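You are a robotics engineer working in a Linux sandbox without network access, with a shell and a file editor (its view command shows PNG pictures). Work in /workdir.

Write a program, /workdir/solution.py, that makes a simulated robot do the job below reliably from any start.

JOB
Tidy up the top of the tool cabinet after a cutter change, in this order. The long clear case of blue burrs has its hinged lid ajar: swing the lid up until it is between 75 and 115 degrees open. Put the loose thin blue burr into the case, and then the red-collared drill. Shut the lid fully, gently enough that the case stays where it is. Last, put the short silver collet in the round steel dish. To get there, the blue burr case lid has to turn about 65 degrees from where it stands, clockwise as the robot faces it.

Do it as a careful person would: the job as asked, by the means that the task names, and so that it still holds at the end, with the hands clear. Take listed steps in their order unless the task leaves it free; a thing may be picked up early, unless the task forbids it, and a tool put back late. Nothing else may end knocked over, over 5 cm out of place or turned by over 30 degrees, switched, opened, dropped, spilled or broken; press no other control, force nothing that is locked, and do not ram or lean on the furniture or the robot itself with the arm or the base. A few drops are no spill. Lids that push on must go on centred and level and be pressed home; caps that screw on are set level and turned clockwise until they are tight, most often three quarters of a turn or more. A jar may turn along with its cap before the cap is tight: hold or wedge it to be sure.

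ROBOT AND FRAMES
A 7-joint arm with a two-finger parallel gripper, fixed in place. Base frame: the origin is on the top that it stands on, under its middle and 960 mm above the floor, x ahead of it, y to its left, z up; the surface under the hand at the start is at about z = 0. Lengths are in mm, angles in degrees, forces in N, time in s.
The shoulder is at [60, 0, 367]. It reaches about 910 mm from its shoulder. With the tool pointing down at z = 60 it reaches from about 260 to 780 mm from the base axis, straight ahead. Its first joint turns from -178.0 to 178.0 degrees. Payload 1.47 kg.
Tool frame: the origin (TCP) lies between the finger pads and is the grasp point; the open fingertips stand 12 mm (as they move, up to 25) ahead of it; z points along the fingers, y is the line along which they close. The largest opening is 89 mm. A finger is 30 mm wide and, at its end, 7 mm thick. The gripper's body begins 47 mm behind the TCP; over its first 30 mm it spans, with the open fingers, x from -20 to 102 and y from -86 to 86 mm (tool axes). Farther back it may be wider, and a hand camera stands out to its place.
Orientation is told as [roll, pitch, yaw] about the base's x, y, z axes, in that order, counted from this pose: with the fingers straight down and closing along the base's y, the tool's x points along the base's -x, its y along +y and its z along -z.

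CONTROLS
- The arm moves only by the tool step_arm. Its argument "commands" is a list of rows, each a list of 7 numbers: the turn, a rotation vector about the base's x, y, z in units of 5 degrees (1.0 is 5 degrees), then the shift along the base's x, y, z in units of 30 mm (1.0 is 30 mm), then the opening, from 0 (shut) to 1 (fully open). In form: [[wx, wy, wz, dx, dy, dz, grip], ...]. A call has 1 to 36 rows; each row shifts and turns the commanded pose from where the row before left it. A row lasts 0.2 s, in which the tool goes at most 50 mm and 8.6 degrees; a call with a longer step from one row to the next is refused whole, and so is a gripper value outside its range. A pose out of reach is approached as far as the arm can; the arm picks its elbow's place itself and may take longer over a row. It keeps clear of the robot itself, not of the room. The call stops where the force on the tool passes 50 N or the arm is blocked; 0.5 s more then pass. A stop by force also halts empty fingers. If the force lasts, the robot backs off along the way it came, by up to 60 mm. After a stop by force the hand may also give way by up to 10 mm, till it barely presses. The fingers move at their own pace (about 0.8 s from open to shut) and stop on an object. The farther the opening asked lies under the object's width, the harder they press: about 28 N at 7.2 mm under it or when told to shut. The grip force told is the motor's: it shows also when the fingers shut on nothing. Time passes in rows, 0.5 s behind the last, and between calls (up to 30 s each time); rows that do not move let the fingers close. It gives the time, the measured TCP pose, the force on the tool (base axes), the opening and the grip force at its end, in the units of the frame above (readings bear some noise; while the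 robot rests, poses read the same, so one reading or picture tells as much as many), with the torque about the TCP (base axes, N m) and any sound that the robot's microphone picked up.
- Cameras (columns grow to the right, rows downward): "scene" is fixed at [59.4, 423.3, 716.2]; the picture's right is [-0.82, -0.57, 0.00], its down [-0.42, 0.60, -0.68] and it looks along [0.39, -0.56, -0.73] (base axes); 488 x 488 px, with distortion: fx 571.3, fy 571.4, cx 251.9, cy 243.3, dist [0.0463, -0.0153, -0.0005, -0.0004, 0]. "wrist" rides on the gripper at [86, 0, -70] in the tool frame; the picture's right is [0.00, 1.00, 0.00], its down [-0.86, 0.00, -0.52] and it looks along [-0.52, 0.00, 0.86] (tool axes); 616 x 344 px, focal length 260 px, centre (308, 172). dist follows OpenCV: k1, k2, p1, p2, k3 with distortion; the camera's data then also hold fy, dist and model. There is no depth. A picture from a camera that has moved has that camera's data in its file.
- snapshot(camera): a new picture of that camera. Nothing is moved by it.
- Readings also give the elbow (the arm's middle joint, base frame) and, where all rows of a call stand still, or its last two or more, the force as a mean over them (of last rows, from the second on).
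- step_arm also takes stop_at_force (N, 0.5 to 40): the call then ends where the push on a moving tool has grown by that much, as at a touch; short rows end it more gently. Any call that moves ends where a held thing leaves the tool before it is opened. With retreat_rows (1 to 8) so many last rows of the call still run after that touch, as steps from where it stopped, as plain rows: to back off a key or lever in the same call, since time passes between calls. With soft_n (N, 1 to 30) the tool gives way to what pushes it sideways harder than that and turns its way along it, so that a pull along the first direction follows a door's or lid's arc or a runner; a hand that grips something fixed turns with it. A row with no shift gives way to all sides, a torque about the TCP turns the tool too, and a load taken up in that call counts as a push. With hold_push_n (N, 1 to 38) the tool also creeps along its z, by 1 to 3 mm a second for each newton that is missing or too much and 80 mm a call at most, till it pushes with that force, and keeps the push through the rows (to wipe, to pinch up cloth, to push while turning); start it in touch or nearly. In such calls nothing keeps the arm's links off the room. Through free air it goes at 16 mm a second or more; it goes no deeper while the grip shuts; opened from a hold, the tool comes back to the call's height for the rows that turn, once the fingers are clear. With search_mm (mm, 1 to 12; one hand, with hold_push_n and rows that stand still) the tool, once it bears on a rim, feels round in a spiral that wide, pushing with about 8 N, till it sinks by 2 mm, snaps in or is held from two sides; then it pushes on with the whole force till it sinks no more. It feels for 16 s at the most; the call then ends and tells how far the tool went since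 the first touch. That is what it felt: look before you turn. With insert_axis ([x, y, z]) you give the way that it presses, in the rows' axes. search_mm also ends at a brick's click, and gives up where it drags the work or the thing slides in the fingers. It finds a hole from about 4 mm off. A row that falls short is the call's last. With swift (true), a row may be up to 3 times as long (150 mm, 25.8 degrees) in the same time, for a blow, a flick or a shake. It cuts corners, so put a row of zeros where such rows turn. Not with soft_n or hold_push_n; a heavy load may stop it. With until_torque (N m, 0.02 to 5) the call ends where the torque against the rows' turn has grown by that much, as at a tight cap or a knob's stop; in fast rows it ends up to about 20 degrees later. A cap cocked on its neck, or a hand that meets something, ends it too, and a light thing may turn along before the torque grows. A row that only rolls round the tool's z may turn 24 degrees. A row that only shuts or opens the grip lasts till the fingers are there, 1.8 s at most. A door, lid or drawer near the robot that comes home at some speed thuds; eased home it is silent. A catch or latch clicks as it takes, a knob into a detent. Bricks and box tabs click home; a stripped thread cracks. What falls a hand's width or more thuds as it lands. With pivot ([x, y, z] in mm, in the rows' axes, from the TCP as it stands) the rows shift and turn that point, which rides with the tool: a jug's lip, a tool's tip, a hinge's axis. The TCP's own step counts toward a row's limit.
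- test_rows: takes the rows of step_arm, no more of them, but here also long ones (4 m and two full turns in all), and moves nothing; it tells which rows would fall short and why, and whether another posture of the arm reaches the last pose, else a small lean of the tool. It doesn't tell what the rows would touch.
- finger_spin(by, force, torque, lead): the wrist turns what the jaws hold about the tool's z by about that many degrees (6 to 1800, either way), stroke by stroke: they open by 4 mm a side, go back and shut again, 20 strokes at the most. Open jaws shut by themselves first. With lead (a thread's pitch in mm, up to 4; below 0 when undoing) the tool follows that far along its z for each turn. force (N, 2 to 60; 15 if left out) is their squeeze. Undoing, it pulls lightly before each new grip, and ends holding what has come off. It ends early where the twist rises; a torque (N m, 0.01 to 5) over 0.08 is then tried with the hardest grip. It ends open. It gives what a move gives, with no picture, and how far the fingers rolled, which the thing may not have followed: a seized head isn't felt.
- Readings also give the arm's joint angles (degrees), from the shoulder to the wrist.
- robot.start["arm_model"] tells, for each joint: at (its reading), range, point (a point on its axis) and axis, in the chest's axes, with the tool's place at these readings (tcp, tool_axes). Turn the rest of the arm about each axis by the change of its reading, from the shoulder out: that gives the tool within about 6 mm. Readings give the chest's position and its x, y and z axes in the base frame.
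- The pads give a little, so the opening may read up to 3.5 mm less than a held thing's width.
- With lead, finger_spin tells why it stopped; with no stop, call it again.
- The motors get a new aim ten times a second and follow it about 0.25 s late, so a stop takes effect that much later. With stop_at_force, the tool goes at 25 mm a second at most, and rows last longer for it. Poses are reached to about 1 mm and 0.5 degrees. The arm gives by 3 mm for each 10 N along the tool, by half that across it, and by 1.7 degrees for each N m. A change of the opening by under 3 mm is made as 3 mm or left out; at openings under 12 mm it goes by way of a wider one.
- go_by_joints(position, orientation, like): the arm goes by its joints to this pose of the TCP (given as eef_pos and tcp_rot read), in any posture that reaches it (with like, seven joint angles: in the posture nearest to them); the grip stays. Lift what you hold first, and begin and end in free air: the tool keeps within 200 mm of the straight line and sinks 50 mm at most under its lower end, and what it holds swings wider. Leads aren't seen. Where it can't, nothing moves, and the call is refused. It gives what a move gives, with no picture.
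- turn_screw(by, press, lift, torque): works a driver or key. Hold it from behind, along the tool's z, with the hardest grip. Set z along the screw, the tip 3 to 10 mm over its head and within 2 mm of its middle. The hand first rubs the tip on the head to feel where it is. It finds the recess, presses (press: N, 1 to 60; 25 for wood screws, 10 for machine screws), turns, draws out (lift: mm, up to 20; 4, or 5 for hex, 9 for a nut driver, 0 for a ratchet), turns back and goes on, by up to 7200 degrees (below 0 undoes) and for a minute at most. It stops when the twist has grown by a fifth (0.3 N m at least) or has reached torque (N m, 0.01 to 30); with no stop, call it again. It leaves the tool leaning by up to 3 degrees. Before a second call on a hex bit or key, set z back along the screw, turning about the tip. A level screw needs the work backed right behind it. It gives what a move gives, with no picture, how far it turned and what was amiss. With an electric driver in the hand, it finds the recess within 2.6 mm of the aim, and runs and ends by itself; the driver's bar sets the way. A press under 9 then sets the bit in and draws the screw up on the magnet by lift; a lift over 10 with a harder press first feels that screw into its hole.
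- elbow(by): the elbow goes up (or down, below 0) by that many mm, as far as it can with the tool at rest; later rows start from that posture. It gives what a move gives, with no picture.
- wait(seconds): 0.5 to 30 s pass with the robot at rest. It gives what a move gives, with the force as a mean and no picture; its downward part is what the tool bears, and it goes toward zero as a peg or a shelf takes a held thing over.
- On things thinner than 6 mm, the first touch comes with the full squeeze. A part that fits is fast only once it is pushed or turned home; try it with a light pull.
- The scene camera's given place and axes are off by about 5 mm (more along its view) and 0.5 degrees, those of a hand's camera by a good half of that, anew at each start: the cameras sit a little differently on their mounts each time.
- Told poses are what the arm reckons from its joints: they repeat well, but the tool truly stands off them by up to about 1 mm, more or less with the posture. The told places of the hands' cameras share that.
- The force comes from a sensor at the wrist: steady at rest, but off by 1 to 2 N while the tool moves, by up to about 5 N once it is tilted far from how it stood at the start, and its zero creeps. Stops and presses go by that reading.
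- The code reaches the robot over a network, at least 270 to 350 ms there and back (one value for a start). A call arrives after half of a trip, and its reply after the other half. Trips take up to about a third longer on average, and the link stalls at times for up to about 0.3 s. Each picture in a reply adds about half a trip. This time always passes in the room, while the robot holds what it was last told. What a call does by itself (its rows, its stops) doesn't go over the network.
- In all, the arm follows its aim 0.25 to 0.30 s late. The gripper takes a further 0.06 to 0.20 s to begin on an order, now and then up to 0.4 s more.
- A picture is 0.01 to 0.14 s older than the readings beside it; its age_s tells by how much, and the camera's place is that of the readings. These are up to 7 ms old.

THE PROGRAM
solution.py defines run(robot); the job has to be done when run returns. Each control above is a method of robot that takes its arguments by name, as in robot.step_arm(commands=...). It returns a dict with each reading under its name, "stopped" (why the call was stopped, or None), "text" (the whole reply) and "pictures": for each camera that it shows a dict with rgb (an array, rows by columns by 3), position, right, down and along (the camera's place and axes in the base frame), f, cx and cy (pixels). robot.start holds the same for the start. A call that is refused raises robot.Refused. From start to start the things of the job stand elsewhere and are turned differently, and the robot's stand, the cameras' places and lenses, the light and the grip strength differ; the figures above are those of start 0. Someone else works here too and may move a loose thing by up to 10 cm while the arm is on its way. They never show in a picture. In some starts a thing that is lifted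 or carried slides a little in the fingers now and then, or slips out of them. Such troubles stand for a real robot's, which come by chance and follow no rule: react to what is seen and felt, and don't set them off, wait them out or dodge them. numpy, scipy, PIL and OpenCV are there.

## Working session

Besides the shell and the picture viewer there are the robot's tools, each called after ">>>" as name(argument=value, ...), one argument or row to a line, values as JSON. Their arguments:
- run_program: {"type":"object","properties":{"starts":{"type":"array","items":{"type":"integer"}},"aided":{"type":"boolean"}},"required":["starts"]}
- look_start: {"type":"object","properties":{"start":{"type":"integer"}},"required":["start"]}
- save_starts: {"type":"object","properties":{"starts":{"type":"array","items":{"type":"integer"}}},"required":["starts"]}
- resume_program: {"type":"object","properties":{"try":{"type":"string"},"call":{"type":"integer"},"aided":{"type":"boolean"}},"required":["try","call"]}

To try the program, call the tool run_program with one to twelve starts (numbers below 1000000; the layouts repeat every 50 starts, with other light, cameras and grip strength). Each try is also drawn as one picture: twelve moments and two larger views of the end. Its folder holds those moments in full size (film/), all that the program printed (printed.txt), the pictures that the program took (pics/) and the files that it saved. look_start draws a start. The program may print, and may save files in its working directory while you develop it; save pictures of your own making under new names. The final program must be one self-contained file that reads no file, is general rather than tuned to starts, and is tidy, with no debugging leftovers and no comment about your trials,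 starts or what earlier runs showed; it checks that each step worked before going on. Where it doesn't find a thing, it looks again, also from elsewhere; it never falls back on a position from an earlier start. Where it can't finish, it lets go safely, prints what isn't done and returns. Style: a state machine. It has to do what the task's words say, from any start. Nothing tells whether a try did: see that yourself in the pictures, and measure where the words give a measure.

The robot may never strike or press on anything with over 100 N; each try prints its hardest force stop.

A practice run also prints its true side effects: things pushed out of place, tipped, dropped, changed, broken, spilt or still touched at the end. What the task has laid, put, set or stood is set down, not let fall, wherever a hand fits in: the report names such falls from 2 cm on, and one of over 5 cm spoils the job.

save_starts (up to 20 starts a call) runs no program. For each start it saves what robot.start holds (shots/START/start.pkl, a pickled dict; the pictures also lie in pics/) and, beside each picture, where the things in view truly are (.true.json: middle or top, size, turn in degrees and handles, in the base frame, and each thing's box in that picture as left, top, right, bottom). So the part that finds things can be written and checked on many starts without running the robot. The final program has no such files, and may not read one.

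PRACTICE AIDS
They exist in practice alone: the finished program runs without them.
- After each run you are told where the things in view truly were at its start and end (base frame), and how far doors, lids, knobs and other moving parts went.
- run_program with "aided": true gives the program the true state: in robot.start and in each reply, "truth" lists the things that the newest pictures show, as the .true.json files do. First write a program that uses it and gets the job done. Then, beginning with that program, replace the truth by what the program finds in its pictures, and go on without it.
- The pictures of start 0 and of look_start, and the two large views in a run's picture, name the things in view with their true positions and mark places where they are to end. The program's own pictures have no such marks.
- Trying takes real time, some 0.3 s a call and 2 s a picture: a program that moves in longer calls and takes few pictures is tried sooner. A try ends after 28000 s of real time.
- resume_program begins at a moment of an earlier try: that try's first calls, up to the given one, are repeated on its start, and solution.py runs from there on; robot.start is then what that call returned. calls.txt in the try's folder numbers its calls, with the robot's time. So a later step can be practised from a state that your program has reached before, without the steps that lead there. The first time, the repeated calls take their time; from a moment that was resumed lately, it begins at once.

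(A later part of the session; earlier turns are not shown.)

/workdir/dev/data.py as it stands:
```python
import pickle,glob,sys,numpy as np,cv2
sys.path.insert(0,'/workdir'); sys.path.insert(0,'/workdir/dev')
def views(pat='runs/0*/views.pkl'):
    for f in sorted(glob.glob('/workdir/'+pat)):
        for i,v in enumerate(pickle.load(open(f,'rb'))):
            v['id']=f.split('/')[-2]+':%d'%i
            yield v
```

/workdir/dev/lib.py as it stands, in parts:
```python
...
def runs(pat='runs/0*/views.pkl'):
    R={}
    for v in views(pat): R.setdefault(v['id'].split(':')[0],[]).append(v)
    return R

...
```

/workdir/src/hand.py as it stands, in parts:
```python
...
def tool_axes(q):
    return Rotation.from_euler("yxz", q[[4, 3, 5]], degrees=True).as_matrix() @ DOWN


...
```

```bash
cd /workdir/dev; grep -n "lay_in_case" ../runs/019_start37/log.txt | cut -c1-200; cat > u.py <<'E'
from lib import *
for name,vs in runs().items():
    L=[]
    for v in vs:
        if v['cam']!='wrist': continue
        p=v['pic']; R=tool_axes(v['pose']); L.append((v['id'],np.r_[(p['position']-v['pose'][:3])@R,np.degrees(p['right']@R[:,0]),np.degrees(np.arcsin(p['along']@R[:,0]))]))
    m=np.median([l[1] for l in L],0); print(name,m.round(1),[(i.split(':')[1],(x-m).round(1).tolist()) for i,x in L if np.abs(x-m).max()>.5])
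E
python3 u.py
```

```text
34:34 lay_in_case:burr step 20  [278.2, 103.0, 50.6] [0, 0, 118] F [0.1, 0.4, 0.2] gap 38.0 J [24, 11, -6, 171, -20, -4, 101] 64.8  
35:35 lay_in_case:burr snapshot {'camera': 'wrist'}
36:36 lay_in_case:burr step 6  [335.2, 132.7, 50.8] [0, 0, 118] F [0.3, 0.1, 0.3] gap 38.0 J [14, 16, 5, 160, -22, 3, 104] 67.5  
37:37 lay_in_case:burr step 3  [335.7, 132.8, 39.6] [0, 0, 118] F [0.2, 0.2, 0.3] gap 38.0 J [17, 19, 2, 159, -23, 1, 105] 68.9  
38:38 lay_in_case:burr step 2  [335.6, 132.8, 39.8] [0, 0, 118] F [0.0, 0.2, 0.3] gap 43.9 J [17, 19, 2, 159, -23, 1, 105] 70.4  
39:39 lay_in_case:burr step 3  [335.3, 132.0, 56.4] [0, 0, 118] F [0.1, 0.1, 0.1] gap 43.9 J [12, 14, 7, 160, -21, 4, 103] 71.9  
40:40 lay_in_case:burr step 3  [334.5, 132.8, 105.5] [0, 0, 118] F [-0.1, 0.1, 0.0] gap 43.9 J [2, 1, 23, 162, 0, 15, 88] 73.4  
55:55 lay_in_case:drill step 18  [275.1, 109.3, 51.7] [0, 0, -152] F [0.0, 0.1, 0.5] gap 6.5 J [5, 13, 4, 166, -67, 1, 49] 97.2  
56:56 lay_in_case:drill snapshot {'camera': 'wrist'}
57:57 lay_in_case:drill step 6  [331.4, 139.7, 51.7] [0, 0, -152] F [0.2, 0.1, -0.1] gap 6.5 J [-4, 18, 20, 157, -47, 8, 34] 99.7  
58:58 lay_in_case:drill step 3  [331.4, 139.4, 41.0] [0, 0, -152] F [0.0, 0.2, 0.2] gap 6.5 J [0, 20, 14, 155, -52, 6, 38] 101.2  
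59:59 lay_in_case:drill step 2  [331.2, 139.5, 41.0] [0, 0, -152] F [0.1, 0.3, 0.2] gap 14.0 J [0, 20, 14, 155, -52, 6, 38] 102.9  
60:60 lay_in_case:drill step 3  [331.7, 139.4, 56.7] [0, 0, -152] F [0.2, 0.2, 0.1] gap 14.0 J [-5, 16, 22, 157, -45, 9, 32] 104.3  
61:61 lay_in_case:drill step 3  [331.4, 139.8, 105.0] [0, 0, -152] F [0.0, 0.3, 0.2] gap 14.0 J [-27, 2, 53, 162, -5, 16, 3] 105.8  
013_start0 [ 85.9   0.1 -69.7  -0.  -31.2] [('3', [1.1, 0.2, -0.1, 0.2, 0.1]), ('6', [-0.2, -0.7, 0.5, 0.2, -0.0]), ('7', [-0.1, 0.7, -0.0, -0.0, -0.0]), ('9', [0.5, -0.8, -0.4, -0.0, 0.1]), ('10', [0.4, -0.9, 0.3, -0.0, 0.1]), ('13', [-0.9, 0.6, -0.5, 0.1, 0.0]), ('16', [-0.6, -0.3, 0.7, -0.0, -0.1]), ('18', [-0.4, -0.1, 0.5, 0.0, -0.1]), ('21', [-0.2, 1.1, 0.4, -0.1, -0.0]), ('22', [0.3, 1.0, 0.3, 0.0, -0.1]), ('23', [1.1, -0.5, 0.2, -0.1, 0.1]), ('24', [1.1, 0.2, -0.4, 0.0, 0.2]), ('25', [0.9, -0.1, -0.3, -0.0, 0.2]), ('26', [0.8, 0.6, 0.1, 0.0, 0.1]), ('27', [1.6, 0.5, 0.6, -0.1, -0.1])]
014_start0 [ 85.7   0.5 -69.7   0.  -31.2] [('3', [0.8, -0.1, 0.1, 0.1, 0.1]), ('5', [-0.2, -0.6, -0.1, -0.1, -0.0]), ('6', [0.6, -0.5, 1.1, -0.0, 0.0]), ('8', [-0.2, 0.5, -0.2, -0.0, 0.1]), ('9', [0.6, -1.3, 0.1, -0.0, 0.1]), ('10', [1.0, -1.0, 0.5, -0.0, 0.1]), ('13', [-0.1, -0.9, -0.0, 0.0, -0.0]), ('14', [-0.2, -0.5, 0.0, 0.0, 0.0]), ('15', [-0.1, -0.8, 0.2, -0.0, -0.0]), ('16', [0.1, -0.7, -0.0, -0.0, 0.0]), ('17', [1.1, 0.3, 0.4, 0.0, 0.1]), ('18', [0.9, 0.3, -0.0, -0.0, 0.0]), ('22', [-0.5, -0.8, 0.8, 0.0, -0.1]), ('32', [0.2, -0.8, -0.1, -0.0, -0.0]), ('33', [-0.3, -1.0, -0.1, 0.0, 0.0]), ('35', [-0.4, 0.6, 0.5, -0.0, 0.0]), ('37', [1.0, 0.7, 0.0, 0.0, -0.0])]
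019_start1 [ 86.9  -0.2 -69.6   0.  -31.2] [('3', [-1.0, -0.7, -0.8, 0.2, 0.1]), ('4', [-0.7, -0.7, 0.4, 0.1, 0.1]), ('5', [0.1, 0.8, 0.1, -0.1, -0.0]), ('6', [-0.1, -0.5, -0.7, 0.1, 0.1]), ('9', [-0.8, 0.7, 0.0, 0.0, 0.1]), ('10', [-0.9, 0.7, -0.1, -0.0, 0.0]), ('11', [0.1, -0.6, 0.1, 0.1, 0.0]), ('14', [0.2, 0.6, 0.0, 0.1, -0.0]), ('15', [-0.7, 0.5, -0.4, -0.0, -0.0]), ('16', [0.1, 0.8, 0.2, -0.1, -0.1]), ('17', [-0.0, 1.3, -0.1, -0.0, -0.0]), ('18', [0.0, 0.8, -0.1, -0.0, -0.0]), ('19', [-0.3, -0.8, 0.2, 0.1, -0.1]), ('21', [-0.9, -0.8, 0.1, 0.1, 0.1]), ('24', [0.1, 0.5, 0.3, -0.1, -0.2])]
019_start13 [ 86.8   0.1 -69.7   0.1 -31.1] [('2', [-0.7, 0.7, 0.3, -0.0, -0.1]), ('4', [0.2, 0.4, 0.6, -0.0, -0.0]), ('5', [-0.8, 0.7, 0.0, -0.1, 0.1]), ('8', [0.2, 0.6, -0.0, 0.1, -0.0]), ('15', [0.6, 0.5, 0.0, 0.0, 0.0]), ('16', [-0.0, 0.5, 0.1, 0.0, 0.0]), ('18', [-0.3, 0.7, 0.1, -0.0, -0.0]), ('19', [-0.5, 0.5, -0.3, -0.0, 0.0]), ('20', [0.0, -0.6, -0.2, -0.0, -0.0]), ('22', [-0.2, -0.8, 0.2, -0.0, 0.0]), ('23', [0.3, 0.7, -0.0, -0.1, 0.0]), ('24', [1.4, 1.1, 0.0, 0.0, -0.0]), ('27', [-0.6, -0.7, 0.2, -0.0, 0.0]), ('29', [0.3, -0.6, -0.1, 0.0, 0.0])]
019_start15 [ 85.8  -0.7 -69.6   0.1 -31.1] [('2', [-0.1, -0.3, -0.5, 0.0, 0.1]), ('3', [-1.0, 0.6, -0.1, 0.2, 0.0]), ('5', [1.4, 0.2, -0.2, -0.1, -0.0]), ('6', [-0.6, 0.3, 0.3, -0.0, -0.1]), ('9', [1.2, 0.0, 0.1, -0.0, 0.1]), ('10', [1.1, -0.4, 0.0, 0.1, 0.1]), ('11', [0.8, -0.3, -0.0, 0.0, 0.0]), ('14', [-0.7, 0.1, -0.0, -0.0, 0.0]), ('17', [1.0, -0.1, 0.0, -0.0, 0.1]), ('18', [0.9, -0.3, 0.3, -0.0, 0.1]), ('19', [-0.5, 1.5, 0.0, 0.1, -0.1]), ('20', [-0.2, 1.6, 0.1, -0.1, -0.1]), ('21', [-0.2, 1.2, 0.1, 0.1, -0.1]), ('22', [0.0, 0.8, -0.2, -0.1, 0.0]), ('24', [-1.1, -0.2, -0.1, 0.1, 0.1]), ('26', [1.0, -0.1, -0.0, 0.0, 0.1]), ('27',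 [1.0, 0.0, -0.2, -0.0, -0.1]), ('28', [1.2, -0.0, -0.9, -0.0, -0.0]), ('29', [1.0, 0.2, 0.3, -0.1, -0.0]), ('30', [0.7, 0.5, -0.0, -0.1, 0.1]), ('31', [0.8, -0.1, 0.2, 0.0, 0.1]), ('32', [0.9, -0.5, -0.0, -0.0, -0.0]), ('33', [0.6, -0.7, 0.3, 0.1, 0.0]), ('34', [1.1, 0.1, 0.2, -0.0, 0.0])]
019_start17 [ 86.7  -0.4 -69.8  -0.1 -31. ] [('3', [-0.5, -0.3, 0.0, 0.0, -0.1]), ('5', [0.1, 1.4, 0.1, -0.1, -0.1]), ('6', [0.4, 0.6, -0.1, 0.0, -0.1]), ('7', [0.3, 0.9, 0.1, -0.0, -0.1]), ('8', [-0.7, 1.6, 0.1, 0.0, -0.1]), ('12', [-0.2, 0.6, -0.2, -0.0, 0.1]), ('20', [0.3, 0.2, 0.6, -0.1, 0.1]), ('22', [-0.4, -0.0, 0.5, 0.0, 0.0]), ('36', [-0.3, 0.4, -0.5, -0.0, 0.2]), ('38', [0.4, 0.1, 0.7, 0.0, -0.0])]
019_start2 [ 86.9   0.6 -69.7   0.  -31.1] [('2', [-0.8, 0.5, -0.4, -0.0, 0.1]), ('3', [0.7, -0.7, -0.3, 0.1, 0.0]), ('5', [-1.6, 0.4, -0.8, -0.1, 0.1]), ('10', [-0.1, 0.5, -0.6, 0.0, 0.1]), ('11', [0.1, -0.7, -0.2, 0.1, -0.0]), ('12', [0.4, -0.6, 0.1, 0.0, -0.0]), ('14', [0.0, -1.4, 0.0, -0.0, -0.0]), ('15', [0.5, -1.0, -0.2, 0.0, -0.0]), ('16', [0.7, -0.2, 0.1, -0.1, 0.0]), ('17', [0.2, -0.8, 0.2, -0.0, -0.1]), ('18', [-1.3, 0.3, -0.1, -0.0, 0.1]), ('19', [-1.4, 0.1, -0.7, -0.0, 0.2]), ('20', [-0.5, 0.4, -0.6, 0.0, 0.1]), ('25', [-0.6, 0.7, 0.1, -0.0, 0.1]), ('26', [0.5, -0.6, 0.4, 0.2, -0.0]), ('28', [-0.8, 0.8, 0.7, -0.1, -0.0]), ('29', [0.1, -1.6, -0.1, 0.1, -0.0]), ('31', [-0.7, -0.5, 0.5, 0.0, 0.0]), ('32', [0.1, -1.1, 0.0, 0.0, -0.0]), ('34', [-0.6, 0.4, 0.1, -0.0, 0.1]), ('35', [0.5, -0.8, -0.1, 0.2, -0.1]), ('37', [-1.1, 0.4, -0.3, 0.0, 0.1]), ('38', [0.2, -0.6, -0.0, 0.1, -0.0]), ('40', [-0.8, 0.5, 0.6, -0.0, 0.1]), ('41', [0.3, -1.0, 0.1, 0.2, -0.0]), ('43', [-0.6, 0.2, -0.0, 0.0, 0.1]), ('44', [0.8, -0.6, 0.0, 0.0, -0.1]), ('46', [-1.0, 0.0, 0.7, 0.1, -0.0]), ('47', [0.3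, -0.5, 0.1, 0.1, -0.1])]
019_start20 [ 85.3  -0.3 -69.7  -0.  -31.1] [('2', [-0.3, -0.7, -0.3, 0.0, 0.1]), ('3', [0.4, 0.9, -0.0, 0.1, -0.0]), ('5', [1.0, -0.4, -0.1, -0.1, -0.0]), ('6', [-0.5, -0.2, 0.4, -0.0, -0.0]), ('10', [-0.3, 0.1, 0.6, -0.0, -0.0]), ('14', [1.2, -0.8, 0.4, 0.0, -0.1]), ('15', [1.3, -0.4, -0.2, 0.1, -0.1]), ('16', [0.1, 1.1, -0.0, 0.1, 0.0]), ('17', [0.5, 1.8, 0.8, 0.0, 0.0]), ('18', [0.5, 1.4, 0.4, 0.0, 0.0]), ('19', [0.6, -0.3, -0.0, 0.2, -0.0]), ('22', [-0.5, 0.0, -0.2, 0.0, 0.1]), ('30', [-0.7, 0.0, -0.1, -0.0, 0.1]), ('36', [0.6, 0.3, 0.1, -0.0, -0.0]), ('42', [-0.1, -0.0, -0.8, 0.0, 0.0]), ('45', [-0.9, 0.3, 0.3, 0.0, 0.1])]
019_start34 [ 85.9  -0.2 -69.7  -0.  -31.1] [('2', [-0.9, 0.2, 0.0, 0.1, 0.0]), ('4', [-0.6, 1.2, 0.3, -0.1, -0.0]), ('5', [0.0, -0.7, 0.1, -0.1, -0.1]), ('6', [0.0, -0.5, 1.1, -0.0, -0.1]), ('8', [0.0, -0.8, -0.3, -0.1, -0.1]), ('9', [0.8, 0.8, -0.0, 0.0, 0.0]), ('10', [1.1, 1.0, -0.3, 0.0, 0.0]), ('12', [-0.2, 0.7, -0.3, 0.1, 0.0]), ('13', [-0.2, 0.8, -0.4, -0.0, 0.1]), ('15', [0.1, -0.5, 0.0, -0.0, -0.1]), ('16', [0.0, -0.6, -0.4, -0.1, 0.0]), ('17', [0.2, -0.3, 0.6, -0.0, -0.1]), ('18', [-0.6, -0.8, -0.1, -0.0, -0.0]), ('20', [-0.4, 0.6, -0.3, 0.0, 0.1]), ('21', [-0.8, 0.5, -0.2, -0.0, 0.0]), ('22', [0.8, -0.6, 0.0, 0.1, -0.1]), ('24', [-0.6, 0.1, 0.6, 0.1, -0.3]), ('25', [-1.3, -0.1, -0.1, -0.0, 0.2]), ('27', [-0.2, -1.4, 0.2, 0.1, -0.1]), ('29', [-0.1, 1.2, -0.2, 0.0, 0.1])]
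019_start37 [ 86.8  -0.4 -69.6  -0.  -31.1] [('3', [-0.3, -0.7, -0.1, 0.1, -0.0]), ('4', [0.5, 0.6, 0.2, -0.1, -0.1]), ('5', [-0.5, 1.2, 0.0, -0.1, 0.0]), ('6', [-0.3, -0.4, 0.5, 0.1, 0.0]), ('8', [0.2, -0.9, 0.2, 0.0, -0.0]), ('12', [-0.6, -0.4, 0.0, -0.0, 0.1]), ('14', [-1.0, -0.1, -0.1, 0.0, 0.0]), ('17', [0.1, 0.7, 0.1, -0.1, -0.1]), ('18', [0.2, 0.7, -0.1, -0.0, -0.0]), ('19', [-0.1, -0.9, -0.2, 0.2, 0.1]), ('20', [-0.6, -0.6, -0.0, -0.0, 0.1]), ('21', [-1.5, -0.2, 0.0, 0.1, 0.1]), ('22', [0.2, -0.9, 0.2, -0.1, -0.1]), ('23', [0.0, 1.3, -0.1, -0.0, 0.0]), ('24', [-0.3, 0.9, 0.2, 0.0, -0.0]), ('25', [-0.2, 0.6, -0.2, 0.0, 0.0]), ('26', [0.1, 1.3, 0.1, 0.0, -0.1])]
019_start4 [ 86.3  -0.4 -69.7  -0.  -31.1] [('3', [-0.8, -0.1, 0.4, 0.2, 0.0]), ('4', [0.8, 0.3, 0.4, -0.1, -0.1]), ('5', [0.3, 1.0, -0.1, -0.1, -0.1]), ('6', [0.6, 0.2, 0.2, 0.1, -0.1]), ('7', [0.7, 0.1, -0.1, -0.0, -0.0]), ('9', [0.2, 0.2, 1.3, -0.0, 0.0]), ('11', [-0.5, 0.4, -0.2, 0.1, -0.1]), ('14', [-0.6, -0.4, 0.0, 0.0, 0.0]), ('15', [-0.6, -0.1, -0.2, 0.1, -0.0]), ('19', [0.8, 0.5, -0.4, -0.1, 0.0]), ('20', [1.1, 0.9, 0.0, -0.0, -0.1]), ('21', [1.3, 0.1, 0.2, 0.0, -0.1]), ('22', [-0.2, -0.7, -0.3, -0.0, 0.1]), ('24', [-0.6, 0.1, -0.0, 0.0, -0.0])]
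019_start9 [ 86.    0.5 -69.8   0.  -31.1] [('3', [1.0, -0.2, -0.2, -0.1, 0.1]), ('4', [-0.1, 0.5, 0.8, -0.1, -0.1]), ('5', [-0.2, -0.7, -0.2, -0.1, -0.1]), ('8', [0.5, 0.6, 0.0, -0.0, 0.1]), ('9', [0.1, -0.9, 0.0, -0.0, -0.1]), ('10', [0.0, -1.4, -0.2, -0.0, -0.1]), ('11', [0.8, -0.1, -0.1, 0.1, 0.0]), ('12', [0.6, 0.3, 0.0, 0.0, 0.1]), ('14', [-0.5, -0.5, 0.1, 0.1, 0.0]), ('15', [-0.3, -0.7, -0.0, 0.1, 0.0]), ('19', [0.6, 0.1, -0.2, 0.1, 0.0]), ('20', [0.7, 0.1, 0.3, -0.0, -0.0]), ('21', [1.0, -0.6, -0.2, 0.1, 0.1]), ('22', [0.8, 0.7, 0.5, -0.0, -0.0]), ('24', [-0.1, -0.7, -0.4, -0.0, -0.0]), ('26', [0.2, 0.0, -0.6, 0.1, 0.1])]
```

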